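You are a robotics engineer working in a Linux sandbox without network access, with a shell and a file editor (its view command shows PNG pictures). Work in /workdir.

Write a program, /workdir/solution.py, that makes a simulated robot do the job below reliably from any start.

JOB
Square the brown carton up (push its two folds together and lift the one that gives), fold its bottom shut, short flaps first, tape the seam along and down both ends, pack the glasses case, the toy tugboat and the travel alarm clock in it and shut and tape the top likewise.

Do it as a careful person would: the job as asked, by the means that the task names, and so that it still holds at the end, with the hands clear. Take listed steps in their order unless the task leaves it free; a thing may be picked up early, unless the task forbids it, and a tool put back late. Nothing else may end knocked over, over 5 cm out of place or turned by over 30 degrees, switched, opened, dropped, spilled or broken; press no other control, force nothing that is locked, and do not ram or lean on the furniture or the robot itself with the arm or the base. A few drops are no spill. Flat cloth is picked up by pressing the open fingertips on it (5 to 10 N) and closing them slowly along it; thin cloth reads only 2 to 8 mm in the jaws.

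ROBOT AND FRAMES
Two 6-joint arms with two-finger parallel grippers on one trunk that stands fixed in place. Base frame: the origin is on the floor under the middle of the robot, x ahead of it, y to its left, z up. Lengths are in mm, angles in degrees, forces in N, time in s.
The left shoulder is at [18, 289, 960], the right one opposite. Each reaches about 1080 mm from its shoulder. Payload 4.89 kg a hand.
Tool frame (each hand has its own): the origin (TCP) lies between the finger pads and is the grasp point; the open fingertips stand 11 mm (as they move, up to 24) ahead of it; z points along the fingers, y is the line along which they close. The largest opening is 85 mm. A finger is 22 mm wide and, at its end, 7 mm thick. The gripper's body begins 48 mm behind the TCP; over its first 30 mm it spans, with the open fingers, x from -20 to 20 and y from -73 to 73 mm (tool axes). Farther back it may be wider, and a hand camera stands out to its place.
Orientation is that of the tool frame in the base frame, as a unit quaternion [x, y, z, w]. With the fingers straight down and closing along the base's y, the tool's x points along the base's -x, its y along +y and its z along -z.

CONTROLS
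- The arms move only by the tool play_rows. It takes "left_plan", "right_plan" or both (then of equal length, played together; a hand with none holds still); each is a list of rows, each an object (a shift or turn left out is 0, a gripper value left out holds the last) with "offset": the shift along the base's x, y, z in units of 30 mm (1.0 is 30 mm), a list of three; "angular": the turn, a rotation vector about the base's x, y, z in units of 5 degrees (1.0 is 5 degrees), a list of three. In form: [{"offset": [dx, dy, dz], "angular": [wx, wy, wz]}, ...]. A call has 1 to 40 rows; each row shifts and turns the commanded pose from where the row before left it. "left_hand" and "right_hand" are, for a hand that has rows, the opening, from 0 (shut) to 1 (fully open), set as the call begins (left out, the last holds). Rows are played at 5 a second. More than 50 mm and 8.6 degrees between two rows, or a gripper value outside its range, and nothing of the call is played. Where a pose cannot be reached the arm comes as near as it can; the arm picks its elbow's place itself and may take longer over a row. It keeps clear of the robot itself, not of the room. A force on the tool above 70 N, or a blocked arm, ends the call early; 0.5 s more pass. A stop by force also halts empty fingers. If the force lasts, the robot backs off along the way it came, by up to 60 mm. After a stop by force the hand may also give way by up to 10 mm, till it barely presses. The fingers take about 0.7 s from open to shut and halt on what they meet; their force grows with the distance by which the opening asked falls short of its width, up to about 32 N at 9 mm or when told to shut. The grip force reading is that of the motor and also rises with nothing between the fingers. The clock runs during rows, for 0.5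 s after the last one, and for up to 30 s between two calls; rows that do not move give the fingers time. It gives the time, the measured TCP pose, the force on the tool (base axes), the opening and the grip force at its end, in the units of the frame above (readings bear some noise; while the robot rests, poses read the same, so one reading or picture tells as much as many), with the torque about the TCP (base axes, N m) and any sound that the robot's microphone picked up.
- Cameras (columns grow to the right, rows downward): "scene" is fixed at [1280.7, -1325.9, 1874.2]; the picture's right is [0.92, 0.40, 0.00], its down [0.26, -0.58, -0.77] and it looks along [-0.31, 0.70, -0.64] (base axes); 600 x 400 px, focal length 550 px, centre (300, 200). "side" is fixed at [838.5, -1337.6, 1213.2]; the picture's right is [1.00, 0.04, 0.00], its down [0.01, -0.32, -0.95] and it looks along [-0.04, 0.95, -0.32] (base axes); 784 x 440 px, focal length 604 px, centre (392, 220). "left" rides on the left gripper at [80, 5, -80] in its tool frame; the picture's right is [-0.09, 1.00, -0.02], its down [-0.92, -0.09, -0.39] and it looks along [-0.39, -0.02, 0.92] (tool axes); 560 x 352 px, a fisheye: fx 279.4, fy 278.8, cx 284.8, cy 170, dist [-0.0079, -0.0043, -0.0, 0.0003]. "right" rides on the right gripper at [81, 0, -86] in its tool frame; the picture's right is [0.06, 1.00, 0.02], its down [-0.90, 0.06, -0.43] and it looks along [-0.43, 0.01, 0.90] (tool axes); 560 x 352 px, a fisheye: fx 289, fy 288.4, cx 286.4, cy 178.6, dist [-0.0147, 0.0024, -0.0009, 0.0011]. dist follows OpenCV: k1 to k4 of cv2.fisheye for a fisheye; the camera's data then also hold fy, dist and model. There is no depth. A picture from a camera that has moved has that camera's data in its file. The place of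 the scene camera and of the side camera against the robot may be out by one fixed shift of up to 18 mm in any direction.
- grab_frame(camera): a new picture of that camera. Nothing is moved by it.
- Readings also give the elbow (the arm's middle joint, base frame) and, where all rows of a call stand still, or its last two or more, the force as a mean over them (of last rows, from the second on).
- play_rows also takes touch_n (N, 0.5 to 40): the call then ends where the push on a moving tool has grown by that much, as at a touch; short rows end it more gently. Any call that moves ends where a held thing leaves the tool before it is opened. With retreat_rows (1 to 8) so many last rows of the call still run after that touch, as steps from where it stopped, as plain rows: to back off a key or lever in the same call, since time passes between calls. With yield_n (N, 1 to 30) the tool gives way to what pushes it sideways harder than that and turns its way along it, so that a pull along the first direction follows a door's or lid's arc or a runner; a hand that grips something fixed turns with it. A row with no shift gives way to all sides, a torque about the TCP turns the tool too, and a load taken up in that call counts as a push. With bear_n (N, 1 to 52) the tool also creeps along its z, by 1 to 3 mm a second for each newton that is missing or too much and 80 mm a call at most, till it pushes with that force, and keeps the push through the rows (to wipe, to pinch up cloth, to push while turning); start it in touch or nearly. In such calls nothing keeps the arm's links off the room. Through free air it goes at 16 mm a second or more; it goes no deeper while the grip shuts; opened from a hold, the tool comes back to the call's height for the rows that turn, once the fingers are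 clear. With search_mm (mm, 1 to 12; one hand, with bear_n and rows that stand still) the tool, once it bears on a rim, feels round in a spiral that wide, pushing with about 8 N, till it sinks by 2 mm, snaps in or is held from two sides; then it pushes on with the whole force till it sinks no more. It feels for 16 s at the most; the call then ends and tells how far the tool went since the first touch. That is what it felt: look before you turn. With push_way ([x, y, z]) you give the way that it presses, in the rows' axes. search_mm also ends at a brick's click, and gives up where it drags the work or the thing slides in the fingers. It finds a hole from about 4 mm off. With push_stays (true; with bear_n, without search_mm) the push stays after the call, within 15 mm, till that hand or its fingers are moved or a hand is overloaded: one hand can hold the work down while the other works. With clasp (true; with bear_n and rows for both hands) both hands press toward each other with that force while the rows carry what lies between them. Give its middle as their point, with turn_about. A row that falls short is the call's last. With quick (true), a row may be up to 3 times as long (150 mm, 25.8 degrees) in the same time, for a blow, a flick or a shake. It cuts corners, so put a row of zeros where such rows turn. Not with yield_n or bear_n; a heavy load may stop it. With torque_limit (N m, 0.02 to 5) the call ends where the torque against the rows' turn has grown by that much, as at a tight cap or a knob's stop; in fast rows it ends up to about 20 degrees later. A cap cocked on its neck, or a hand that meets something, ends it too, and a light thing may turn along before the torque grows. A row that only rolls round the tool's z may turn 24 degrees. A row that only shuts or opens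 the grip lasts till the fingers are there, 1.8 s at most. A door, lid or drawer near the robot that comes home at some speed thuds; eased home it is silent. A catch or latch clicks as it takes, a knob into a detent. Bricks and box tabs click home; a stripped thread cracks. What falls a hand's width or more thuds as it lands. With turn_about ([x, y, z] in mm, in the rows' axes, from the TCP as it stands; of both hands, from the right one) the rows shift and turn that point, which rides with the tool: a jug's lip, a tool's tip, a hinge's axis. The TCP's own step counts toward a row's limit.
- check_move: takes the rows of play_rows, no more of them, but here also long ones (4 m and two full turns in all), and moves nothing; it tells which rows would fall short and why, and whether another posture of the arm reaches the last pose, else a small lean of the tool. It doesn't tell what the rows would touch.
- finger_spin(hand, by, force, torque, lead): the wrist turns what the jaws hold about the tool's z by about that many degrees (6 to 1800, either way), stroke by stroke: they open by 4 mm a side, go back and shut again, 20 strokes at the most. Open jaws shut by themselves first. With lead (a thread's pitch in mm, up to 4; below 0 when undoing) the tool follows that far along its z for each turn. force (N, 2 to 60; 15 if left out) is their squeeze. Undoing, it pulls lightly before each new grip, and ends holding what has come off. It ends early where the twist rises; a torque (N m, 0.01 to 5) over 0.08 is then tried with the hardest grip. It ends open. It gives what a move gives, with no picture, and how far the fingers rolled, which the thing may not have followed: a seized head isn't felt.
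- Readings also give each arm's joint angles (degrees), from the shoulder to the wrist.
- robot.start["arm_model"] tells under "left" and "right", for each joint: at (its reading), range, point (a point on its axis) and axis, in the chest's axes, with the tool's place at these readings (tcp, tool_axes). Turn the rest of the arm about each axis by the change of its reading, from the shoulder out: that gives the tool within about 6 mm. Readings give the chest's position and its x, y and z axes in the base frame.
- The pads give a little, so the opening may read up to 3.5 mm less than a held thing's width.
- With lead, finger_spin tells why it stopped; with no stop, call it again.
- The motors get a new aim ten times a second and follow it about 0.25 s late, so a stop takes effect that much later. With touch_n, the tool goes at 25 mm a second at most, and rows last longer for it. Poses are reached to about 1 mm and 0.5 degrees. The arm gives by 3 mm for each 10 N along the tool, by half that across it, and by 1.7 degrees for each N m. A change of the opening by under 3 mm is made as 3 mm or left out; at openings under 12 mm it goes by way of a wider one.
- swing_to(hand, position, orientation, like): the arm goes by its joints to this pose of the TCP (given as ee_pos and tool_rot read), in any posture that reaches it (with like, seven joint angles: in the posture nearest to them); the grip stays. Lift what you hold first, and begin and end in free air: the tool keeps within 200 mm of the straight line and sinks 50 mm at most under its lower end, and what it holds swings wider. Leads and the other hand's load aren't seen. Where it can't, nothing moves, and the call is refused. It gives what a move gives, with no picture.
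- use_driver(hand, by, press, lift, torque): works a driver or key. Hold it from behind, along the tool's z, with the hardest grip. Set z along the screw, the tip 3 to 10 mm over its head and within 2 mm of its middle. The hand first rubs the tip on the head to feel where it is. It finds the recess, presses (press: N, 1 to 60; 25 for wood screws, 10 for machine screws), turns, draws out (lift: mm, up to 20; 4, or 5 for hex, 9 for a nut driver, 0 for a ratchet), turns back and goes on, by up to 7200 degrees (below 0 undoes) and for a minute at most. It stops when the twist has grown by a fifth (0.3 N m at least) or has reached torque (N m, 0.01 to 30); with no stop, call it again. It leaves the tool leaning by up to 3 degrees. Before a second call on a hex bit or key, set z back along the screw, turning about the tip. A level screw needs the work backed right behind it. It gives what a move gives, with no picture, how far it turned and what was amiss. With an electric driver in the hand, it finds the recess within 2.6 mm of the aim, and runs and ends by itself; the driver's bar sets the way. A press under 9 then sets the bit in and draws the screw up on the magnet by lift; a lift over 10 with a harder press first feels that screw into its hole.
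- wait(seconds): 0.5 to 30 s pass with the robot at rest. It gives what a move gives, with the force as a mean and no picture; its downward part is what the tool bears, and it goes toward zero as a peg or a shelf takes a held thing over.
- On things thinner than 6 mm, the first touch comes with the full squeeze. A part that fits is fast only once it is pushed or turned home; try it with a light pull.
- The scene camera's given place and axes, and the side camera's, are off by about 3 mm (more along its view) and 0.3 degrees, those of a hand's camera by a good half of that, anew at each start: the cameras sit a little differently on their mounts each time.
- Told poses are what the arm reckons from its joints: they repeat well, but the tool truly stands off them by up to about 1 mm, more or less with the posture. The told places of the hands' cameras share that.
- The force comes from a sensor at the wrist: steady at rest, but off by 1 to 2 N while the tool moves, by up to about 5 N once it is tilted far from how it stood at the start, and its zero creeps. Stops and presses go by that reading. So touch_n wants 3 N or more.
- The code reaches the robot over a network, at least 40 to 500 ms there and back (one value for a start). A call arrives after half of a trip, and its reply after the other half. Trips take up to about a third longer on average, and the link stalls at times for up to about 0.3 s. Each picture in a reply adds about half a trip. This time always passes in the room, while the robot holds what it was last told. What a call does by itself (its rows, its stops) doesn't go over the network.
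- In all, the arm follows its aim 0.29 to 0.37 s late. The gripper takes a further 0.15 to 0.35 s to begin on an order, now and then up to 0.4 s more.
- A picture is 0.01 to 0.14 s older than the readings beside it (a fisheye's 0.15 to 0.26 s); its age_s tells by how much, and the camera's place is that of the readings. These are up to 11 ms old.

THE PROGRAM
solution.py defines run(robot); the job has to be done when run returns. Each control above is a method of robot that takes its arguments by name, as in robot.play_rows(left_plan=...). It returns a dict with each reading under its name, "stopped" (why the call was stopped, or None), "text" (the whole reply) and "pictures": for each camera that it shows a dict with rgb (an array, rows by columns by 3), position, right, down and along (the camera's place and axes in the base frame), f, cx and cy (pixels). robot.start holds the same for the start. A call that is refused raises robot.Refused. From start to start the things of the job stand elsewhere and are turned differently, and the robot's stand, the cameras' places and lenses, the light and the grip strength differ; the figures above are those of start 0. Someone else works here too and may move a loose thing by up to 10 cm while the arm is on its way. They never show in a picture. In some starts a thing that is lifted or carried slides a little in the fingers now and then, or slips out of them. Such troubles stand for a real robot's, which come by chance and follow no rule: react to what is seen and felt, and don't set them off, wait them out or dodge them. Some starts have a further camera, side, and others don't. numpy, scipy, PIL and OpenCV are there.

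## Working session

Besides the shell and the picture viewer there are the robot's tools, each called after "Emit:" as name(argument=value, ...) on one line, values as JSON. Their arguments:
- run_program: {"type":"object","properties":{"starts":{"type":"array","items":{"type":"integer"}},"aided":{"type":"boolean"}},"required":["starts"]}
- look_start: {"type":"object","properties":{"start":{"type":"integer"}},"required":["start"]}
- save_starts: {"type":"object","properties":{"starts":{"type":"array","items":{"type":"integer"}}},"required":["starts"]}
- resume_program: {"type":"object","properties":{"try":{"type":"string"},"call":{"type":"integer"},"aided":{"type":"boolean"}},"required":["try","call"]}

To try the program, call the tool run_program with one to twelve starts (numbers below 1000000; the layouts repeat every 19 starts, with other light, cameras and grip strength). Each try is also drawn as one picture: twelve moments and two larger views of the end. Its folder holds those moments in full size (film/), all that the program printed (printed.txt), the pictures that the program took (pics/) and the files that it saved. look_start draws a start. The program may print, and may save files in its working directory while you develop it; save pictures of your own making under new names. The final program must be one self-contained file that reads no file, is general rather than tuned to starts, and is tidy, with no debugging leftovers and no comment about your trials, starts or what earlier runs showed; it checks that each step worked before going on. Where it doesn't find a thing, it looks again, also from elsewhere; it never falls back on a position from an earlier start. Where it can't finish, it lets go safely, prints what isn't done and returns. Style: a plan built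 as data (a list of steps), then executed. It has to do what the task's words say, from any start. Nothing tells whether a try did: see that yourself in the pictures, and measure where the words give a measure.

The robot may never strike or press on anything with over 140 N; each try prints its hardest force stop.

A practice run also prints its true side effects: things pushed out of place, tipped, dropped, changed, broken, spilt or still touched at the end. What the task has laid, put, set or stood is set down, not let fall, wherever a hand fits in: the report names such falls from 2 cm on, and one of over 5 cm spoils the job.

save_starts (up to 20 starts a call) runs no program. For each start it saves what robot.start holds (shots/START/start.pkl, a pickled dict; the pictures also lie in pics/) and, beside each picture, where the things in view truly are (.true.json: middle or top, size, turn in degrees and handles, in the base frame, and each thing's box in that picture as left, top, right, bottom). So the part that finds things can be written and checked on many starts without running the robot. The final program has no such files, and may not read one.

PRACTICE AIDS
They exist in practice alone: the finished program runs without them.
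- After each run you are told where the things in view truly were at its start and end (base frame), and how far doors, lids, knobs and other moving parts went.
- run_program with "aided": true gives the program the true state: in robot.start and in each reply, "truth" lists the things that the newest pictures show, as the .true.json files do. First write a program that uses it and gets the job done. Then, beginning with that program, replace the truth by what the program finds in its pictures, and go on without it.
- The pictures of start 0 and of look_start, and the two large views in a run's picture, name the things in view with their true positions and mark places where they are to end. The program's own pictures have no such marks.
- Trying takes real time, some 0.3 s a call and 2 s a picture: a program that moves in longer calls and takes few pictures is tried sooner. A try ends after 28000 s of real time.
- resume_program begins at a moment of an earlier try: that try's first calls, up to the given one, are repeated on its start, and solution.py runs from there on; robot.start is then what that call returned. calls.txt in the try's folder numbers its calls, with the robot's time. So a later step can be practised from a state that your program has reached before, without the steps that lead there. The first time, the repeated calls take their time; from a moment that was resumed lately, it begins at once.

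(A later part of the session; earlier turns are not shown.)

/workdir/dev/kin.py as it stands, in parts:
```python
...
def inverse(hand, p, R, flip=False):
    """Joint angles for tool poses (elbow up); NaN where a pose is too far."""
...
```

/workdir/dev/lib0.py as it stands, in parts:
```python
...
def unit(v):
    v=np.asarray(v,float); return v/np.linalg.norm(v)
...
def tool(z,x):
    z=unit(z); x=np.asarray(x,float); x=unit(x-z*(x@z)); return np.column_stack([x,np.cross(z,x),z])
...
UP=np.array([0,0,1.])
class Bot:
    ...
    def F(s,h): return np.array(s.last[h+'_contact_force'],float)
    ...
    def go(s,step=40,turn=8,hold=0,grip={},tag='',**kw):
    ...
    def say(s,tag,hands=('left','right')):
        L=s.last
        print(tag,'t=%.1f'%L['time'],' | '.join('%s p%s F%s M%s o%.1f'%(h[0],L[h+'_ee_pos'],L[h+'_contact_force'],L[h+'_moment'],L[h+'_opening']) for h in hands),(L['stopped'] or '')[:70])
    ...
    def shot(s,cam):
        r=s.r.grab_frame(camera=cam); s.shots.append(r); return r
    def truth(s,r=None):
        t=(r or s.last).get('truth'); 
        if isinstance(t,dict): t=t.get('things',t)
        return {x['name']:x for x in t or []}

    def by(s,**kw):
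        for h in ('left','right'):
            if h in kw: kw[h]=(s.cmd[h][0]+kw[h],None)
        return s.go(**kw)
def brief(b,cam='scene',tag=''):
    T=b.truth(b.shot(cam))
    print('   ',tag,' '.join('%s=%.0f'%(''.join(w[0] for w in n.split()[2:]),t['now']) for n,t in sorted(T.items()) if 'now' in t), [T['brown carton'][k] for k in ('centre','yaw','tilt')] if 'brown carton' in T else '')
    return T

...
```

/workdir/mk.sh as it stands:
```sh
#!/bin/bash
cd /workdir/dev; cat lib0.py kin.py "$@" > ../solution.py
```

Emit:
resume_program(try="011_start4", call=34, aided=true)

```text
start 4: the program ran to its end; ended at 122 s after 34 calls; force stops 4, the hardest at 93 N; side effects: none; picture: runs/016_start4/film.png
truly, at the start (base frame, mm): brown carton middle [577.0, -6.0, 718.0], turned -94.0 degrees; glasses case middle [895.0, 138.0, 732.0], turned -50.0 degrees; brown carton inside top [535.0, -3.0, 794.0], turned -94.0 degrees; toy tugboat middle [861.0, 45.0, 738.0], turned 64.0 degrees; travel alarm clock middle [800.0, 132.0, 743.0], turned -133.0 degrees; leaflet middle [807.0, -292.0, 848.0], turned -126.0 degrees; brown carton back top flap middle [652.0, -161.0, 727.0], turned to 0.0 degrees (shut 90.0, open 0.0); brown carton back wall middle [566.0, -155.0, 727.0], turned to 178.0 degrees (shut 90.0, open 0.0); brown carton back bottom flap middle [480.0, -149.0, 727.0], turned to 0.0 degrees (shut 90.0, open 0.0); brown carton front top flap middle [663.0, -12.0, 718.0], turned to 0.0 degrees (shut 90.0, open 0.0); red tape gun middle [358.0, -361.0, 745.0], turned -52.0 degrees; brown carton left top flap middle [661.0, 23.0, 724.0], turned to 0.0 degrees (shut 90.0, open 0.0); brown carton left wall middle [579.0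, 29.0, 724.0], turned to 2.0 degrees (shut 90.0, open 0.0); brown carton front bottom flap middle [490.0, 0.0, 718.0], turned to 0.0 degrees (shut 90.0, open 0.0)
truly, at the end (base frame, mm): brown carton middle [528.0, -48.0, 840.0], turned -59.0 degrees; glasses case middle [895.0, 138.0, 732.0], turned -50.0 degrees; brown carton inside top [594.0, -8.0, 882.0], turned -59.0 degrees; toy tugboat middle [861.0, 45.0, 738.0], turned 64.0 degrees; travel alarm clock middle [800.0, 132.0, 743.0], turned -133.0 degrees; brown carton front bottom flap middle [528.0, -47.0, 926.0], turned to 1.2 degrees (shut 90.0, open 0.0); brown carton back bottom flap middle [661.0, 27.0, 926.0], turned to 1.2 degrees (shut 90.0, open 0.0); brown carton left bottom flap middle [555.0, 55.0, 897.0], turned to 70.3 degrees (shut 90.0, open 0.0); brown carton right bottom flap middle [634.0, -75.0, 897.0], turned to 70.8 degrees (shut 90.0, open 0.0); brown carton back wall middle [662.0, 28.0, 840.0], turned to 91.5 degrees (shut 90.0, open 0.0); brown carton left wall middle [538.0, 86.0, 840.0], turned to 88.5 degrees (shut 90.0, open 0.0); brown carton right wall middle [652.0, -106.0, 840.0], turned to 88.5 degrees (shut 90.0, open 0.0); brown carton front top flap middle [529.0, -47.0, 753.0], turned to 1.4 degrees (shut 90.0, open 0.0); brown carton back top flap middle [661.0, 27.0, 753.0], turned to 0.8 degrees (shut 90.0, open 0.0); brown carton left top flap middle [538.0, 86.0, 757.0], turned to -0.0 degrees (shut 90.0, open 0.0); brown carton right top flap middle [652.0, -106.0, 757.0], turned to 0.0 degrees (shut 90.0, open 0.0)
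truly, parts that move: brown carton back top flap turns from 90 (shut) to 0 (open) degrees: 0 at the start, 0 to 1.2 on the way, 0.8 at the end; brown carton back wall turns from 90 (shut) to 0 (open) degrees: 178 at the start, 90 to 178 on the way, 91.5 at the end; brown carton back bottom flap turns from 90 (shut) to 0 (open) degrees: 0 at the start, 0 to 9.1 on the way, 1.2 at the end; brown carton front top flap turns from 90 (shut) to 0 (open) degrees: 0 at the start, -1 to 1.4 on the way, 1.4 at the end; brown carton left top flap turns from 90 (shut) to 0 (open) degrees: 0 at the start, 0 to 0 on the way, -0 at the end; brown carton left wall turns from 90 (shut) to 0 (open) degrees: 2 at the start, 2 to 90 on the way, 88.5 at the end; brown carton front bottom flap turns from 90 (shut) to 0 (open) degrees: 0 at the start, 0 to 9.1 on the way, 1.2 at the end; brown carton right bottom flap turns from 90 (shut) to 0 (open) degrees: -0 at the start, -0 to 133.8 on the way, 70.8 at the end
, -4.0, 840.0], -94.0, 90]
 t=88.3 l p[586.5, 106.2, 1035.2] F[-0.7, 0.0, -0.2] M[0.01, -0.13, 0.02] o0.0 | r p[570.3, -128.0, 1034.5] F[-1.9, 0.3, 0.4] M[-0.05, -0.27, -0.12] o0.0 
     bbf=0 btf=1 bw=91 fbf=0 ftf=1 lbf=71 ltf=0 lw=89 rbf=72 rtf=-0 rw=89 [[502.0, -4.0, 840.0], -94.0, 90]
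 t=91.0 l p[702.6, -7.1, 963.4] F[-1.3, 1.4, 0.6] M[-0.1, -0.24, 0.14] o0.0 | r p[454.6, -13.7, 962.4] F[-4.0, 0.0, 1.6] M[-0.08, -0.4, -0.3] o0.0 
     bbf=0 btf=1 bw=91 fbf=0 ftf=1 lbf=71 ltf=0 lw=89 rbf=72 rtf=-0 rw=89 [[502.0, -4.0, 840.0], -94.0, 90]
30 t=93.8 l p[664.1, 2.3, 962.6] F[58.2, 3.9, 1.3] M[0.01, -1.08, 0.19] o0.0 | r p[493.3, -16.3, 957.8] F[-63.4, -2.6, 12.8] M[-0.2, 0.18, -0.25] o0.0 
     bbf=9 btf=1 bw=90 fbf=9 ftf=-1 lbf=72 ltf=0 lw=90 rbf=72 rtf=-0 rw=90 [[505.0, -4.0, 840.0], -92.0, 88]
60 t=95.1 l p[665.5, 3.4, 962.4] F[2.9, 2.4, 0.1] M[-0.18, -0.3, 0.16] o0.0 | r p[492.8, -16.2, 957.8] F[-7.9, -0.5, 2.0] M[-0.04, -0.38, -0.27] o0.0 stopped in row 3 (right hand): the force on the tool passed its limit 
     bbf=8 btf=1 bw=90 fbf=8 ftf=-1 lbf=72 ltf=0 lw=90 rbf=72 rtf=-0 rw=90 [[505.0, -5.0, 840.0], -92.0, 89]
90 t=96.7 l p[665.3, 6.5, 960.0] F[3.4, 1.6, 0.6] M[-0.12, -0.28, 0.17] o0.0 | r p[494.0, -16.6, 957.5] F[-7.8, -0.5, 2.5] M[-0.12, -0.37, -0.29] o0.0 stopped in row 5 (right hand): the force on the tool passed its limit 
     bbf=9 btf=0 bw=90 fbf=8 ftf=1 lbf=72 ltf=0 lw=90 rbf=72 rtf=-0 rw=90 [[503.0, -5.0, 840.0], -90.0, 90]
97 t=98.3 l p[666.8, 6.9, 959.9] F[2.4, 1.6, 3.1] M[-0.07, -0.27, 0.13] o0.0 | r p[495.0, -17.1, 957.0] F[-8.3, -2.4, 3.2] M[-0.04, -0.36, -0.3] o0.0 stopped in row 5 (right hand): the force on the tool passed its limit 
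     bbf=8 btf=0 bw=90 fbf=8 ftf=1 lbf=72 ltf=0 lw=90 rbf=72 rtf=-0 rw=90 [[505.0, -6.0, 840.0], -89.0, 90]
back t=100.0 l p[667.5, 8.0, 959.7] F[3.3, 1.4, 1.9] M[-0.13, -0.19, 0.13] o0.0 | r p[496.1, -17.0, 956.0] F[-7.9, -0.8, 1.8] M[-0.1, -0.34, -0.32] o0.0 stopped in row 5 (right hand): the force on the tool passed its limit 
     bbf=9 btf=0 bw=90 fbf=8 ftf=1 lbf=72 ltf=0 lw=90 rbf=72 rtf=-0 rw=90 [[506.0, -7.0, 840.0], -89.0, 90]
 t=101.4 l p[670.8, 67.0, 1059.2] F[-1.6, 1.1, 0.5] M[-0.07, -0.25, 0.14] o0.0 | r p[493.3, -76.9, 1055.9] F[-3.8, 0.4, 1.1] M[-0.11, -0.42, -0.33] o0.0 
     bbf=1 btf=1 bw=92 fbf=1 ftf=1 lbf=70 ltf=-0 lw=88 rbf=71 rtf=0 rw=88 [[528.0, -48.0, 840.0], -59.0, 90]
     bbf=1 btf=1 bw=92 fbf=1 ftf=1 lbf=70 ltf=-0 lw=88 rbf=71 rtf=0 rw=88 [[528.0, -48.0, 840.0], -59.0, 90]
```

```bash
cd /workdir && cat runs/016_start4/printed.txt | cut -c1-220 | sed 's/M\[[^]]*\]//g'
```

```text
 t=62.2 l p[600.1, 245.9, 1050.9] F[-2.8, 2.5, 0.5]  o51.1 | r p[563.4, -266.3, 1050.9] F[-4.9, 2.2, 1.1]  o51.1 
 t=69.1 l p[594.1, 211.7, 958.6] F[-0.5, 0.8, -0.2]  o0.0 | r p[563.1, -232.6, 957.8] F[-2.2, 0.6, 0.8]  o0.0 
30 t=73.4 l p[586.6, 94.6, 952.9] F[-0.5, 6.1, 0.6]  o0.0 | r p[571.0, -116.5, 952.6] F[-2.0, -4.0, 2.6]  o0.0 
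     bbf=0 btf=1 bw=90 fbf=0 ftf=0 lbf=28 ltf=0 lw=90 rbf=27 rtf=-0 rw=90 [[502.0, -4.0, 840.0], -94.0, 90]
60 t=76.2 l p[584.2, 67.1, 936.1] F[0.0, 4.1, 2.4]  o0.0 | r p[573.0, -88.4, 935.4] F[-2.6, -2.7, 3.1]  o0.0 
     bbf=0 btf=1 bw=90 fbf=0 ftf=0 lbf=59 ltf=0 lw=90 rbf=60 rtf=-0 rw=90 [[502.0, -4.0, 840.0], -94.0, 90]
90 t=78.6 l p[582.7, 48.0, 913.9] F[-0.6, 2.5, 3.4]  o0.0 | r p[574.6, -68.6, 912.6] F[-1.2, -1.0, 4.2]  o0.0 
     bbf=0 btf=1 bw=90 fbf=0 ftf=0 lbf=87 ltf=0 lw=90 rbf=89 rtf=-0 rw=90 [[502.0, -4.0, 840.0], -94.0, 90]
115 t=80.9 l p[582.5, 47.9, 890.9] F[-0.7, -1.6, 3.0]  o0.0 | r p[574.4, -69.1, 890.1] F[-3.0, 1.7, 4.3]  o0.0 
     bbf=0 btf=1 bw=90 fbf=0 ftf=1 lbf=112 ltf=0 lw=90 rbf=113 rtf=-0 rw=90 [[502.0, -4.0, 840.0], -94.0, 90]
135 t=83.1 l p[582.9, 58.3, 874.2] F[0.5, -2.3, 1.7]  o0.0 | r p[573.3, -79.2, 873.6] F[-2.2, 3.3, 2.9]  o0.0 
     bbf=0 btf=1 bw=90 fbf=0 ftf=1 lbf=133 ltf=0 lw=90 rbf=134 rtf=-0 rw=90 [[502.0, -4.0, 840.0], -94.0, 90]
back t=86.9 l p[583.8, 65.6, 935.2] F[0.1, -0.2, 0.0]  o0.0 | r p[572.8, -87.3, 934.8] F[-1.8, 0.6, 0.3]  o0.0 
     bbf=0 btf=1 bw=91 fbf=0 ftf=1 lbf=71 ltf=0 lw=89 rbf=72 rtf=-0 rw=89 [[502.0, -4.0, 840.0], -94.0, 90]
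 t=88.3 l p[586.5, 106.2, 1035.2] F[-0.7, 0.0, -0.2]  o0.0 | r p[570.3, -128.0, 1034.5] F[-1.9, 0.3, 0.4]  o0.0 
     bbf=0 btf=1 bw=91 fbf=0 ftf=1 lbf=71 ltf=0 lw=89 rbf=72 rtf=-0 rw=89 [[502.0, -4.0, 840.0], -94.0, 90]
 t=91.0 l p[702.6, -7.1, 963.4] F[-1.3, 1.4, 0.6]  o0.0 | r p[454.6, -13.7, 962.4] F[-4.0, 0.0, 1.6]  o0.0 
     bbf=0 btf=1 bw=91 fbf=0 ftf=1 lbf=71 ltf=0 lw=89 rbf=72 rtf=-0 rw=89 [[502.0, -4.0, 840.0], -94.0, 90]
30 t=93.8 l p[664.1, 2.3, 962.6] F[58.2, 3.9, 1.3]  o0.0 | r p[493.3, -16.3, 957.8] F[-63.4, -2.6, 12.8]  o0.0 
     bbf=9 btf=1 bw=90 fbf=9 ftf=-1 lbf=72 ltf=0 lw=90 rbf=72 rtf=-0 rw=90 [[505.0, -4.0, 840.0], -92.0, 88]
60 t=95.1 l p[665.5, 3.4, 962.4] F[2.9, 2.4, 0.1]  o0.0 | r p[492.8, -16.2, 957.8] F[-7.9, -0.5, 2.0]  o0.0 stopped in row 3 (right hand): the force on the tool passed its limit 
     bbf=8 btf=1 bw=90 fbf=8 ftf=-1 lbf=72 ltf=0 lw=90 rbf=72 rtf=-0 rw=90 [[505.0, -5.0, 840.0], -92.0, 89]
90 t=96.7 l p[665.3, 6.5, 960.0] F[3.4, 1.6, 0.6]  o0.0 | r p[494.0, -16.6, 957.5] F[-7.8, -0.5, 2.5]  o0.0 stopped in row 5 (right hand): the force on the tool passed its limit
     bbf=9 btf=0 bw=90 fbf=8 ftf=1 lbf=72 ltf=0 lw=90 rbf=72 rtf=-0 rw=90 [[503.0, -5.0, 840.0], -90.0, 90]
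97 t=98.3 l p[666.8, 6.9, 959.9] F[2.4, 1.6, 3.1]  o0.0 | r p[495.0, -17.1, 957.0] F[-8.3, -2.4, 3.2]  o0.0 stopped in row 5 (right hand): the force on the tool passed its limit 
     bbf=8 btf=0 bw=90 fbf=8 ftf=1 lbf=72 ltf=0 lw=90 rbf=72 rtf=-0 rw=90 [[505.0, -6.0, 840.0], -89.0, 90]
back t=100.0 l p[667.5, 8.0, 959.7] F[3.3, 1.4, 1.9]  o0.0 | r p[496.1, -17.0, 956.0] F[-7.9, -0.8, 1.8]  o0.0 stopped in row 5 (right hand): the force on the tool passed its lim
     bbf=9 btf=0 bw=90 fbf=8 ftf=1 lbf=72 ltf=0 lw=90 rbf=72 rtf=-0 rw=90 [[506.0, -7.0, 840.0], -89.0, 90]
 t=101.4 l p[670.8, 67.0, 1059.2] F[-1.6, 1.1, 0.5]  o0.0 | r p[493.3, -76.9, 1055.9] F[-3.8, 0.4, 1.1]  o0.0 
     bbf=1 btf=1 bw=92 fbf=1 ftf=1 lbf=70 ltf=-0 lw=88 rbf=71 rtf=0 rw=88 [[528.0, -48.0, 840.0], -59.0, 90]
     bbf=1 btf=1 bw=92 fbf=1 ftf=1 lbf=70 ltf=-0 lw=88 rbf=71 rtf=0 rw=88 [[528.0, -48.0, 840.0], -59.0, 90]
```

```bash
cd /workdir && cat runs/016_start4/calls.txt | sed -n 34,56p | tr '\n' ';'; cat > dev/e9.py <<'E'
def run(robot):
    b=Bot(robot); b.quiet=False
    c=np.array([578.,-11,716]); a=math.radians(-94); u=np.array([math.cos(a),math.sin(a),0]); v=np.cross(UP,u)
    def S(side,ang,r=55,lean=20,off=0):
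        out=side*u; t=math.radians(ang); l=math.radians(lean)
        n=out*math.cos(t)+UP*math.sin(t); d=-out*math.sin(t)+UP*math.cos(t)
        R=tool(-(out*math.sin(l)+UP*math.cos(l)),out)
        p=c+out*112+UP*168+d*r+n*(2+off)
        return (p-R@np.array([np.interp(ang+lean,[60,120],[-11,11]),0,24.5]),R)
    b.by(left=UP*60-u*40,right=UP*60+u*40); b.jgo(left=S(-1,0,off=90),right=S(1,0,off=90),grip={'left':0,'right':0})
    def arc(lo,hi,tag):
        A=np.linspace(lo,hi,int(abs(hi-lo)/10)+2)
        b.go(left=[S(-1,a) for a in A],right=[S(1,a) for a in A],hold=2,step=12,tag=tag)
    arc(0,135,'135'); arc(135,55,'back'); brief(b)
    arc(55,135,'135'); 
    for k in range(4):
        b.last=b.r.wait(seconds=5); b.say('wait')
    arc(135,55,'back'); brief(b)
    b.last=b.r.wait(seconds=15); brief(b)
    arc(55,135,'135')
    for a in (138,141,144,147):
        arc(a-3,a,str(a)); brief(b)
    arc(147,55,'back'); brief(b)
    for k in range(3):
        arc(55,139,'139'); arc(139,55,'back'); brief(b)
E
./mk.sh e9.py
```

```text
34 59.8 s grab_frame;35 60.9 s wait;36 61.0 s grab_frame;37 62.2 s play_rows;38 69.1 s play_rows;39 73.4 s play_rows;40 73.5 s grab_frame;41 76.2 s play_rows;42 76.3 s grab_frame;43 78.6 s play_rows;44 78.7 s grab_frame;45 80.9 s play_rows;46 81.0 s grab_frame;47 83.1 s play_rows;48 83.2 s grab_frame;49 86.9 s play_rows;50 87.0 s grab_frame;51 88.3 s play_rows;52 88.4 s grab_frame;53 91.0 s play_rows;54 91.1 s grab_frame;55 93.8 s play_rows;56 93.9 s grab_frame;
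```

Emit:
resume_program(try="011_start4", call=34, aided=true)

```text
start 4: the program ran to its end; ended at 154 s after 35 calls; force stops 0; side effects: none; picture: runs/017_start4/film.png
truly, at the start (base frame, mm): brown carton middle [577.0, -6.0, 718.0], turned -94.0 degrees; glasses case middle [895.0, 138.0, 732.0], turned -50.0 degrees; brown carton inside top [535.0, -3.0, 794.0], turned -94.0 degrees; toy tugboat middle [861.0, 45.0, 738.0], turned 64.0 degrees; travel alarm clock middle [800.0, 132.0, 743.0], turned -133.0 degrees; leaflet middle [807.0, -292.0, 848.0], turned -126.0 degrees; brown carton back top flap middle [652.0, -161.0, 727.0], turned to 0.0 degrees (shut 90.0, open 0.0); brown carton back wall middle [566.0, -155.0, 727.0], turned to 178.0 degrees (shut 90.0, open 0.0); brown carton back bottom flap middle [480.0, -149.0, 727.0], turned to 0.0 degrees (shut 90.0, open 0.0); brown carton front top flap middle [663.0, -12.0, 718.0], turned to 0.0 degrees (shut 90.0, open 0.0); red tape gun middle [358.0, -361.0, 745.0], turned -52.0 degrees; brown carton left top flap middle [661.0, 23.0, 724.0], turned to 0.0 degrees (shut 90.0, open 0.0); brown carton left wall middle [579.0, 29.0, 724.0], turned to 2.0 degrees (shut 90.0, open 0.0); brown carton front bottom flap middle [490.0, 0.0, 718.0], turned to 0.0 degrees (shut 90.0, open 0.0)
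truly, at the end (base frame, mm): brown carton middle [501.0, -3.0, 840.0], turned -93.0 degrees; glasses case middle [895.0, 138.0, 732.0], turned -50.0 degrees; brown carton inside top [577.0, -8.0, 882.0], turned -93.0 degrees; toy tugboat middle [861.0, 45.0, 738.0], turned 64.0 degrees; travel alarm clock middle [800.0, 132.0, 743.0], turned -133.0 degrees; brown carton right bottom flap middle [574.0, -84.0, 886.0], turned to 87.0 degrees (shut 90.0, open 0.0); brown carton left bottom flap middle [581.0, 64.0, 887.0], turned to 86.2 degrees (shut 90.0, open 0.0); brown carton right wall middle [571.0, -122.0, 840.0], turned to 87.9 degrees (shut 90.0, open 0.0); brown carton left wall middle [584.0, 101.0, 840.0], turned to 87.9 degrees (shut 90.0, open 0.0); brown carton back bottom flap middle [654.0, -17.0, 926.0], turned to 0.0 degrees (shut 90.0, open 0.0); brown carton front bottom flap middle [501.0, -3.0, 926.0], turned to 0.2 degrees (shut 90.0, open 0.0); brown carton back wall middle [654.0, -17.0, 840.0], turned to 92.1 degrees (shut 90.0, open 0.0); brown carton right top flap middle [570.0, -122.0, 757.0], turned to -0.0 degrees (shut 90.0, open 0.0); brown carton left top flap middle [584.0, 101.0, 757.0], turned to 0.0 degrees (shut 90.0, open 0.0); brown carton back top flap middle [653.0, -17.0, 753.0], turned to 0.7 degrees (shut 90.0, open 0.0); brown carton front top flap middle [501.0, -3.0, 753.0], turned to 1.0 degrees (shut 90.0, open 0.0)
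truly, parts that move: brown carton back top flap turns from 90 (shut) to 0 (open) degrees: 0 at the start, 0 to 1.1 on the way, 0.7 at the end; brown carton back wall turns from 90 (shut) to 0 (open) degrees: 178 at the start, 90 to 178 on the way, 92.1 at the end; brown carton back bottom flap turns from 90 (shut) to 0 (open) degrees: 0 at the start, 0 to 0 on the way, 0 at the end; brown carton front top flap turns from 90 (shut) to 0 (open) degrees: 0 at the start, 0 to 1.2 on the way, 1 at the end; brown carton left top flap turns from 90 (shut) to 0 (open) degrees: 0 at the start, 0 to 0 on the way, 0 at the end; brown carton left wall turns from 90 (shut) to 0 (open) degrees: 2 at the start, 2 to 90 on the way, 87.9 at the end; brown carton front bottom flap turns from 90 (shut) to 0 (open) degrees: 0 at the start, 0 to 0.2 on the way, 0.2 at the end; brown carton right bottom flap turns from 90 (shut) to 0 (open) degrees: -0 at the start, -0 to 146.7 on the way, 87 at the end
0 | r p[573.4, -82.5, 870.8] F[-2.4, 2.1, 3.2] M[-0.15, -0.23, -0.1] o0.0 
     bbf=0 btf=1 bw=91 fbf=0 ftf=0 lbf=137 ltf=0 lw=89 rbf=138 rtf=-0 rw=89 [[502.0, -4.0, 840.0], -94.0, 90]
141 t=128.3 l p[583.3, 62.8, 869.8] F[0.4, -1.4, 2.8] M[-0.05, -0.09, 0.03] o0.0 | r p[572.9, -84.3, 868.9] F[-1.1, 2.9, 2.0] M[-0.11, -0.21, -0.1] o0.0 
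     bbf=0 btf=1 bw=91 fbf=0 ftf=1 lbf=140 ltf=0 lw=89 rbf=141 rtf=-0 rw=89 [[501.0, -4.0, 840.0], -94.0, 90]
144 t=129.9 l p[583.9, 64.8, 867.7] F[-0.2, -1.3, 1.8] M[-0.05, -0.09, 0.03] o0.0 | r p[573.2, -86.9, 866.9] F[-1.7, 2.7, 2.0] M[-0.14, -0.21, -0.11] o0.0 
     bbf=0 btf=1 bw=91 fbf=0 ftf=0 lbf=143 ltf=0 lw=89 rbf=144 rtf=-0 rw=89 [[502.0, -4.0, 840.0], -94.0, 90]
147 t=131.6 l p[583.6, 66.8, 866.6] F[0.1, -0.5, 2.3] M[-0.06, -0.08, 0.03] o0.0 | r p[572.7, -88.8, 865.7] F[-1.5, 2.3, 2.7] M[-0.16, -0.26, -0.11] o0.0 
     bbf=0 btf=1 bw=91 fbf=0 ftf=1 lbf=145 ltf=0 lw=89 rbf=147 rtf=-0 rw=89 [[501.0, -4.0, 840.0], -94.0, 90]
back t=135.0 l p[584.2, 70.2, 938.5] F[-0.5, 0.2, -0.3] M[-0.01, -0.07, 0.02] o0.0 | r p[572.3, -92.0, 937.4] F[-1.8, 1.0, 0.0] M[-0.14, -0.25, -0.11] o0.0 
     bbf=0 btf=1 bw=91 fbf=0 ftf=1 lbf=86 ltf=0 lw=89 rbf=87 rtf=-0 rw=89 [[501.0, -4.0, 840.0], -94.0, 90]
139 t=138.2 l p[583.5, 61.0, 870.9] F[-1.2, -1.4, 1.7] M[-0.06, -0.1, 0.03] o0.0 | r p[573.2, -82.7, 870.8] F[-2.0, 2.3, 2.6] M[-0.15, -0.23, -0.1] o0.0 
back t=141.3 l p[584.4, 71.1, 939.0] F[-0.5, 0.8, -0.1] M[-0.09, -0.09, 0.05] o0.0 | r p[572.4, -92.3, 937.9] F[-1.9, 0.5, 0.3] M[-0.08, -0.26, -0.12] o0.0 
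     bbf=0 btf=1 bw=92 fbf=0 ftf=1 lbf=86 ltf=0 lw=88 rbf=87 rtf=-0 rw=88 [[501.0, -4.0, 840.0], -94.0, 90]
139 t=144.6 l p[583.2, 61.2, 871.1] F[-1.0, -0.7, 2.2] M[0.02, -0.06, 0.03] o0.0 | r p[573.1, -82.5, 870.4] F[-2.0, 2.7, 2.1] M[-0.1, -0.25, -0.1] o0.0 
back t=147.6 l p[584.0, 70.3, 937.9] F[-0.3, 0.0, -0.1] M[0.02, -0.07, 0.02] o0.0 | r p[572.1, -92.2, 937.8] F[-2.2, 1.4, 0.4] M[-0.19, -0.28, -0.14] o0.0 
     bbf=0 btf=1 bw=92 fbf=0 ftf=1 lbf=86 ltf=0 lw=88 rbf=87 rtf=-0 rw=88 [[501.0, -3.0, 840.0], -93.0, 90]
139 t=150.9 l p[583.5, 61.1, 871.1] F[-0.7, -1.7, 1.9] M[0.01, -0.07, 0.03] o0.0 | r p[573.0, -82.8, 870.1] F[-0.9, 2.2, 2.5] M[-0.09, -0.27, -0.1] o0.0 
back t=154.0 l p[584.5, 70.7, 938.7] F[-0.2, 0.4, -0.4] M[-0.06, -0.05, 0.03] o0.0 | r p[572.0, -92.5, 937.2] F[-1.7, 1.4, 0.5] M[-0.19, -0.23, -0.11] o0.0 
     bbf=0 btf=1 bw=92 fbf=0 ftf=1 lbf=86 ltf=0 lw=88 rbf=87 rtf=-0 rw=88 [[501.0, -3.0, 840.0], -93.0, 90]
```

```bash
cd /workdir && cat > pr.sh <<'E'
#!/bin/bash
d=$(ls -d /workdir/runs/* | tail -1); cat $d/printed.txt | sed 's/M\[[^]]*\]//g; s/, /,/g' | cut -c1-${1:-200}
E
chmod +x pr.sh; ./pr.sh
```

```text
 t=62.0 l p[599.6,246.4,1051.4] F[-2.9,2.3,0.5]  o51.1 | r p[563.6,-267.0,1050.7] F[-4.9,1.8,1.4]  o51.1 
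 t=68.9 l p[593.7,211.3,958.5] F[-0.8,0.6,0.0]  o0.0 | r p[563.0,-233.2,957.6] F[-2.1,0.8,0.9]  o0.0 
135 t=74.4 l p[583.4,57.8,874.3] F[0.1,-0.7,3.1]  o0.0 | r p[573.5,-80.1,873.8] F[-1.6,2.8,3.2]  o0.0 
back t=77.5 l p[583.5,70.5,938.6] F[-0.4,0.6,-0.3]  o0.0 | r p[572.6,-92.1,938.0] F[-2.0,0.9,0.3]  o0.0 
     bbf=0 btf=1 bw=90 fbf=0 ftf=1 lbf=70 ltf=0 lw=90 rbf=71 rtf=-0 rw=90 [[502.0,-5.0,840.0],-94.0,90]
135 t=80.7 l p[583.0,58.6,873.6] F[-0.5,-0.6,3.2]  o0.0 | r p[573.5,-80.5,873.1] F[-1.5,1.5,3.3]  o0.0 
wait t=86.3 l p[583.0,58.7,873.5] F[-0.2,-0.3,3.2]  o0.0 | r p[573.5,-80.5,873.1] F[-1.6,1.5,3.3]  o0.0 
wait t=91.9 l p[583.0,58.7,873.5] F[-0.2,-0.5,3.3]  o0.0 | r p[573.5,-80.5,873.1] F[-1.8,1.8,3.5]  o0.0 
wait t=97.5 l p[583.0,58.7,873.5] F[-0.4,-0.4,3.0]  o0.0 | r p[573.5,-80.5,873.1] F[-1.7,1.8,3.2]  o0.0 
wait t=103.1 l p[583.0,58.7,873.5] F[0.0,-0.3,2.4]  o0.0 | r p[573.5,-80.5,873.1] F[-1.7,1.7,3.2]  o0.0 
back t=106.2 l p[583.8,70.7,938.7] F[-0.5,0.3,-0.1]  o0.0 | r p[572.5,-92.4,937.5] F[-1.8,1.1,0.2]  o0.0 
     bbf=0 btf=1 bw=91 fbf=0 ftf=1 lbf=81 ltf=0 lw=89 rbf=82 rtf=-0 rw=89 [[501.0,-5.0,840.0],-94.0,90]
     bbf=0 btf=1 bw=91 fbf=0 ftf=1 lbf=81 ltf=0 lw=89 rbf=82 rtf=-0 rw=89 [[501.0,-5.0,840.0],-94.0,90]
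135 t=125.2 l p[583.2,58.8,873.5] F[-1.1,-1.3,2.2]  o0.0 | r p[573.5,-80.7,873.4] F[-0.6,2.4,2.8]  o0.0 
138 t=126.7 l p[583.6,60.5,871.9] F[-0.5,-1.7,1.5]  o0.0 | r p[573.4,-82.5,870.8] F[-2.4,2.1,3.2]  o0.0 
     bbf=0 btf=1 bw=91 fbf=0 ftf=0 lbf=137 ltf=0 lw=89 rbf=138 rtf=-0 rw=89 [[502.0,-4.0,840.0],-94.0,90]
141 t=128.3 l p[583.3,62.8,869.8] F[0.4,-1.4,2.8]  o0.0 | r p[572.9,-84.3,868.9] F[-1.1,2.9,2.0]  o0.0 
     bbf=0 btf=1 bw=91 fbf=0 ftf=1 lbf=140 ltf=0 lw=89 rbf=141 rtf=-0 rw=89 [[501.0,-4.0,840.0],-94.0,90]
144 t=129.9 l p[583.9,64.8,867.7] F[-0.2,-1.3,1.8]  o0.0 | r p[573.2,-86.9,866.9] F[-1.7,2.7,2.0]  o0.0 
     bbf=0 btf=1 bw=91 fbf=0 ftf=0 lbf=143 ltf=0 lw=89 rbf=144 rtf=-0 rw=89 [[502.0,-4.0,840.0],-94.0,90]
147 t=131.6 l p[583.6,66.8,866.6] F[0.1,-0.5,2.3]  o0.0 | r p[572.7,-88.8,865.7] F[-1.5,2.3,2.7]  o0.0 
     bbf=0 btf=1 bw=91 fbf=0 ftf=1 lbf=145 ltf=0 lw=89 rbf=147 rtf=-0 rw=89 [[501.0,-4.0,840.0],-94.0,90]
back t=135.0 l p[584.2,70.2,938.5] F[-0.5,0.2,-0.3]  o0.0 | r p[572.3,-92.0,937.4] F[-1.8,1.0,0.0]  o0.0 
     bbf=0 btf=1 bw=91 fbf=0 ftf=1 lbf=86 ltf=0 lw=89 rbf=87 rtf=-0 rw=89 [[501.0,-4.0,840.0],-94.0,90]
139 t=138.2 l p[583.5,61.0,870.9] F[-1.2,-1.4,1.7]  o0.0 | r p[573.2,-82.7,870.8] F[-2.0,2.3,2.6]  o0.0 
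back t=141.3 l p[584.4,71.1,939.0] F[-0.5,0.8,-0.1]  o0.0 | r p[572.4,-92.3,937.9] F[-1.9,0.5,0.3]  o0.0 
     bbf=0 btf=1 bw=92 fbf=0 ftf=1 lbf=86 ltf=0 lw=88 rbf=87 rtf=-0 rw=88 [[501.0,-4.0,840.0],-94.0,90]
139 t=144.6 l p[583.2,61.2,871.1] F[-1.0,-0.7,2.2]  o0.0 | r p[573.1,-82.5,870.4] F[-2.0,2.7,2.1]  o0.0 
back t=147.6 l p[584.0,70.3,937.9] F[-0.3,0.0,-0.1]  o0.0 | r p[572.1,-92.2,937.8] F[-2.2,1.4,0.4]  o0.0 
     bbf=0 btf=1 bw=92 fbf=0 ftf=1 lbf=86 ltf=0 lw=88 rbf=87 rtf=-0 rw=88 [[501.0,-3.0,840.0],-93.0,90]
139 t=150.9 l p[583.5,61.1,871.1] F[-0.7,-1.7,1.9]  o0.0 | r p[573.0,-82.8,870.1] F[-0.9,2.2,2.5]  o0.0 
back t=154.0 l p[584.5,70.7,938.7] F[-0.2,0.4,-0.4]  o0.0 | r p[572.0,-92.5,937.2] F[-1.7,1.4,0.5]  o0.0 
     bbf=0 btf=1 bw=92 fbf=0 ftf=1 lbf=86 ltf=0 lw=88 rbf=87 rtf=-0 rw=88 [[501.0,-3.0,840.0],-93.0,90]
```

```bash
cd /workdir
cat > dev/flap.py <<'E'
class Box:
    def __init__(s,b,c,yaw):
        s.b=b; s.c=np.array(c,float); a=math.radians(yaw); s.u=np.array([math.cos(a),math.sin(a),0]); s.v=np.cross(UP,s.u)
    def S(s,side,ang,r=55,lean=20,off=0):
        out=side*s.u; t=math.radians(ang); l=math.radians(lean)
        n=out*math.cos(t)+UP*math.sin(t); d=-out*math.sin(t)+UP*math.cos(t)
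        R=tool(-(out*math.sin(l)+UP*math.cos(l)),out)
        p=s.c+out*112+UP*44+d*r+n*(2+off)
        return (p-R@np.array([np.interp(ang+lean,[60,120],[-11,11]),0,24.5]),R)
    def L(s,side,ang,r=50,off=0):
        out=-side*s.v; t=math.radians(ang)
        n=out*math.cos(t)+UP*math.sin(t); d=-out*math.sin(t)+UP*math.cos(t)
        R=tool(-unit(UP+side*s.u*0.6+out*0.35),side*s.u)
        p=s.c+out*76.75+UP*48+d*r+n*(2+off+np.interp(ang,[0,90],[8,6]))
        return (p-R@np.array([0,0,24.5]),R)
    def arc(s,f,lo,hi,tag='',**kw):
        A=np.linspace(lo,hi,int(abs(hi-lo)/10)+2)
        return s.b.go(left=[f(-1,a) for a in A],right=[f(1,a) for a in A],hold=2,step=12,tag=tag,**kw)
    def to(s,f,up=70,off=25):
        s.b.by(left=UP*up,right=UP*up)
        s.b.jgo(left=(f(-1,0,off=off)[0]+UP*70,f(-1,0)[1]),right=(f(1,0,off=off)[0]+UP*70,f(1,0)[1]),grip={'left':0,'right':0})
        s.b.go(left=f(-1,0,off=off),right=f(1,0,off=off))
def ang(b,keys):
    T=b.truth(b.shot('scene')); d={''.join(w[0] for w in n.split()[2:]):t['now'] for n,t in T.items() if 'now' in t}
    return ' '.join('%s=%s'%(k,d.get(k)) for k in keys.split())
E
cat > dev/e9.py <<'E'
def run(robot):
    b=Bot(robot); b.quiet=True
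    B=Box(b,[578,-11,840],-94)
    b.by(left=-B.u*40,right=B.u*40)
    out=[]
    for holds in ([5],[10],[15],[30],[30,30],[30]*4):
        B.to(B.S); B.arc(B.S,0,122); a=ang(b,'lbf rbf')
        for h in holds: b.last=b.r.wait(seconds=h)
        B.arc(B.S,122,50); line='%d %s -> %s'%(sum(holds),a,ang(b,'lbf rbf'))
        if sum(holds)>=30:
            B.to(B.L); F0=b.F('left')-b.F('right')
            for a in range(4,41,4):
                B.arc(B.L,a-4,a); f=(b.F('left')-b.F('right')-F0)@B.v/2; line+=' %.0f'%f
                if f>16: break
            line+=' | '+ang(b,'lbf fbf'); B.arc(B.L,a,-5)
        print(line)
E
./mk.sh flap.py e9.py
```

```text
(no output)
```

Emit:
resume_program(try="011_start4", call=34, aided=true)

```text
start 4: the program ran to its end; ended at 421 s after 81 calls; force stops 0; side effects: none; picture: runs/018_start4/film.png
truly, at the start (base frame, mm): brown carton middle [577.0, -6.0, 718.0], turned -94.0 degrees; glasses case middle [895.0, 138.0, 732.0], turned -50.0 degrees; brown carton inside top [535.0, -3.0, 794.0], turned -94.0 degrees; toy tugboat middle [861.0, 45.0, 738.0], turned 64.0 degrees; travel alarm clock middle [800.0, 132.0, 743.0], turned -133.0 degrees; leaflet middle [807.0, -292.0, 848.0], turned -126.0 degrees; brown carton back top flap middle [652.0, -161.0, 727.0], turned to 0.0 degrees (shut 90.0, open 0.0); brown carton back wall middle [566.0, -155.0, 727.0], turned to 178.0 degrees (shut 90.0, open 0.0); brown carton back bottom flap middle [480.0, -149.0, 727.0], turned to 0.0 degrees (shut 90.0, open 0.0); brown carton front top flap middle [663.0, -12.0, 718.0], turned to 0.0 degrees (shut 90.0, open 0.0); red tape gun middle [358.0, -361.0, 745.0], turned -52.0 degrees; brown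 carton left top flap middle [661.0, 23.0, 724.0], turned to 0.0 degrees (shut 90.0, open 0.0); brown carton left wall middle [579.0, 29.0, 724.0], turned to 2.0 degrees (shut 90.0, open 0.0); brown carton front bottom flap middle [490.0, 0.0, 718.0], turned to 0.0 degrees (shut 90.0, open 0.0)
truly, at the end (base frame, mm): brown carton middle [502.0, -5.0, 840.0], turned -92.0 degrees; glasses case middle [895.0, 138.0, 732.0], turned -50.0 degrees; brown carton inside top [579.0, -8.0, 882.0], turned -92.0 degrees; toy tugboat middle [861.0, 45.0, 738.0], turned 64.0 degrees; travel alarm clock middle [800.0, 132.0, 743.0], turned -133.0 degrees; brown carton front bottom flap middle [503.0, -5.0, 926.0], turned to 1.4 degrees (shut 90.0, open 0.0); brown carton back bottom flap middle [654.0, -16.0, 926.0], turned to 1.4 degrees (shut 90.0, open 0.0); brown carton back wall middle [655.0, -16.0, 840.0], turned to 91.9 degrees (shut 90.0, open 0.0); brown carton right bottom flap middle [577.0, -86.0, 895.0], turned to 73.1 degrees (shut 90.0, open 0.0); brown carton left bottom flap middle [581.0, 65.0, 896.0], turned to 72.3 degrees (shut 90.0, open 0.0); brown carton right wall middle [574.0, -122.0, 840.0], turned to 88.1 degrees (shut 90.0, open 0.0); brown carton left wall middle [583.0, 101.0, 840.0], turned to 88.1 degrees (shut 90.0, open 0.0); brown carton front top flap middle [502.0, -5.0, 753.0], turned to 0.5 degrees (shut 90.0, open 0.0); brown carton back top flap middle [655.0, -16.0, 753.0], turned to 0.8 degrees (shut 90.0, open 0.0); brown carton right top flap middle [574.0, -122.0, 757.0], turned to -0.0 degrees (shut 90.0, open 0.0); brown carton left top flap middle [583.0, 101.0, 757.0], turned to 0.0 degrees (shut 90.0, open 0.0)
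truly, parts that move: brown carton back top flap turns from 90 (shut) to 0 (open) degrees: 0 at the start, 0 to 1.2 on the way, 0.8 at the end; brown carton back wall turns from 90 (shut) to 0 (open) degrees: 178 at the start, 90 to 178 on the way, 91.9 at the end; brown carton back bottom flap turns from 90 (shut) to 0 (open) degrees: 0 at the start, 0 to 9.6 on the way, 1.4 at the end; brown carton front top flap turns from 90 (shut) to 0 (open) degrees: 0 at the start, 0 to 0.7 on the way, 0.5 at the end; brown carton left top flap turns from 90 (shut) to 0 (open) degrees: 0 at the start, 0 to 0 on the way, 0 at the end; brown carton left wall turns from 90 (shut) to 0 (open) degrees: 2 at the start, 2 to 90 on the way, 88.1 at the end; brown carton front bottom flap turns from 90 (shut) to 0 (open) degrees: 0 at the start, 0 to 9.6 on the way, 1.4 at the end; brown carton right bottom flap turns from 90 (shut) to 0 (open) degrees: -0 at the start, -0 to 121.6 on the way, 73.1 at the end
5 lbf=119.3 rbf=120.2 -> lbf=70.7 rbf=71.0
10 lbf=119.6 rbf=121.1 -> lbf=71.7 rbf=72.8
15 lbf=119.5 rbf=121.6 -> lbf=71.7 rbf=73.2
30 lbf=119.2 rbf=121.2 -> lbf=71.7 rbf=73.2 3 5 13 22 | lbf=72.3 fbf=9.3
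60 lbf=119.7 rbf=121.0 -> lbf=71.9 rbf=73.2 3 5 13 21 | lbf=72.5 fbf=9.4
120 lbf=120.3 rbf=121.2 -> lbf=72.3 rbf=73.2 3 5 10 20 | lbf=72.9 fbf=9.6
```

```bash
cd /workdir
cat > dev/e10.py <<'E'
def close(b,B,over=130):
    u,v,c=B.u,B.v,B.c
    B.to(B.S); B.arc(B.S,0,over); b.last=b.r.wait(seconds=5); B.arc(B.S,over,60); print(ang(b,'lbf rbf'))
    b.by(left=UP*90-u*30,right=UP*90+u*150)
    Rh=tool(-UP,-v); ph=c-v*45+UP*(44+1.75+11)
    def L(out,side,ang,r=50,off=0):
        t=math.radians(ang)
        n=out*math.cos(t)+UP*math.sin(t); d=-out*math.sin(t)+UP*math.cos(t)
        R=tool(-unit(UP+side*u*0.4+out*0.4),side*u)
        p=c+out*76.75+UP*48+d*r+n*(2+off+np.interp(ang,[0,90],[8,6]))
        return (p-R@np.array([0,0,24.5]),R)
    p,R=L(v,1,0,off=25)
    b.jgo(left=(ph+UP*100,Rh),right=(p+UP*70+u*60,R),grip={'left':1})
    b.go(left=(ph+UP*30,Rh),right=(p,R),hold=2,tag='above')
    b.go(left=(ph,Rh),step=8,hold=2,tag='held'); print(ang(b,'lbf rbf'))
    for lo,hi in ((0,30),(30,60),(60,90)):
        b.go(right=[L(v,1,a) for a in np.linspace(lo,hi,5)],step=12,hold=2,tag=str(hi)); b.say('',['left'])
    print(ang(b,'lbf rbf bbf')); brief(b)
    b.by(left=UP*100)
    p,R=L(-v,-1,0,off=25)
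    b.jgo(left=(p+UP*70,R),grip={'left':0}); b.go(left=(p,R))
    for lo,hi in ((0,30),(30,60),(60,90)):
        b.go(left=[L(-v,-1,a) for a in np.linspace(lo,hi,5)],step=12,hold=2,tag=str(hi))
    print(ang(b,'lbf rbf bbf fbf')); b.last=b.r.wait(seconds=5)
    A=np.linspace(90,30,7)
    b.go(left=[L(-v,-1,a) for a in A],right=[L(v,1,a) for a in A]); b.by(left=UP*70,right=UP*70+u*200); brief(b)
    Rh=tool(-unit(UP-u*0.45),-u); ph=c-u*70+UP*(48+1.75)-Rh@[-11,0,11]
    b.jgo(left=(ph+UP*90,Rh),grip={'left':1}); b.go(left=(ph+UP*30,Rh),hold=2,tag='above')
    for z in (10,3,0,-2):
        b.go(left=(ph+UP*z,Rh),step=8,hold=2,tag='held'); print(ang(b,'lbf rbf bbf fbf'))
    brief(b)
def run(robot):
    b=Bot(robot); b.quiet=True
    B=Box(b,[578,-11,840],-94)
    b.by(left=-B.u*40,right=B.u*40)
    close(b,B)
E
./mk.sh flap.py e10.py
cat > /tmp/t.py <<'E'
exec(open('/workdir/dev/lib0.py').read()); exec(open('/workdir/dev/kin.py').read())
np.set_printoptions(precision=0,suppress=True)
a=math.radians(-52); gu=np.array([math.cos(a),math.sin(a),0]); gv=np.cross(UP,gu); G=np.column_stack([gu,gv,UP]); g=np.array([358,-361,745.])
c=np.array([578,-11,840.]); a=math.radians(-94); u=np.array([math.cos(a),math.sin(a),0]); T=-u; w=np.cross(UP,T)
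for al in (0,30,45,55):
  for s in (1,-1):
    l=math.radians(al); Rt=tool([math.sin(l),0,-math.cos(l)],s*np.array([math.cos(l),0,math.sin(l)])); pt=np.array([-65,-16,0.])
    print(al,s,'pick',inverse('right',g+G@pt,G@Rt),end=' ')
    for th,P in ((45,c-T*126),(80,c-T*126),(100,c+UP*62),(150,c+T*126)):
        t=math.radians(th); nu=T*math.cos(t)-UP*math.sin(t); Gr=np.column_stack([nu,np.cross(w,nu),w])
        print(inverse('right',P+Gr@(pt-[141.5,-50.5,0]),Gr@Rt),end='')
    print()
E
python3 /tmp/t.py
```

```text
0 1 pick [  -8.   11.  162.  173.   90. -136.] [ -1.  47. 141. 278.  93.  45.][ 19.  33. 134. 256. 113.  10.][ 42.  34. 106. 230. 136. -10.][ 57.  77.  41. 208. 151. -60.]
0 -1 pick [ -8.  11. 162. 173.  90.  44.] [  -1.   47.  141.  278.   93. -135.][  19.   33.  134.  256.  113. -170.][ 42.  34. 106. 230. 136. 170.][ 57.  77.  41. 208. 151. 120.]
30 1 pick [  18.   35.  163.  209.  118. -113.] [-19.  24. 151. 239.  55.  34.][ 13.   6. 137. 203. 100.  17.][ 41.  18. 105. 170. 132.  19.][ 59.  67.  37. 107. 166.  24.]
30 -1 pick [ 18.  35. 163. 209. 118.  67.] [ -19.   24.  151.  239.   55. -146.][  13.    6.  137.  203.  100. -163.][  41.   18.  105.  170.  132. -161.][  59.   67.   37.  107.  166. -156.]
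45 1 pick [  30.   45.  159.  212.  134. -101.] [-24.  10. 149. 203.  45.  19.][ 10.  -1. 131. 176.  93.  17.][ 39.  15.  97. 144. 125.  28.][ 58.  nan  nan  nan 156.  55.]
45 -1 pick [ 30.  45. 159. 212. 134.  79.] [ -24.   10.  149.  203.   45. -161.][  10.   -1.  131.  176.   93. -163.][  39.   15.   97.  144.  125. -152.][  58.   nan   nan   nan  156. -125.]
55 1 pick [ 36.  51. 156. 209. 145. -93.] [-25.   3. 144. 177.  42.   7.][  8.  -3. 126. 159.  89.  16.][ 37.  15.  91. 128. 119.  32.][ 57.  nan  nan  nan 148.  63.]
55 -1 pick [ 36.  51. 156. 209. 145.  87.] [ -25.    3.  144.  177.   42. -173.][   8.   -3.  126.  159.   89. -164.][  37.   15.   91.  128.  119. -148.][  57.   nan   nan   nan  148. -117.]
```

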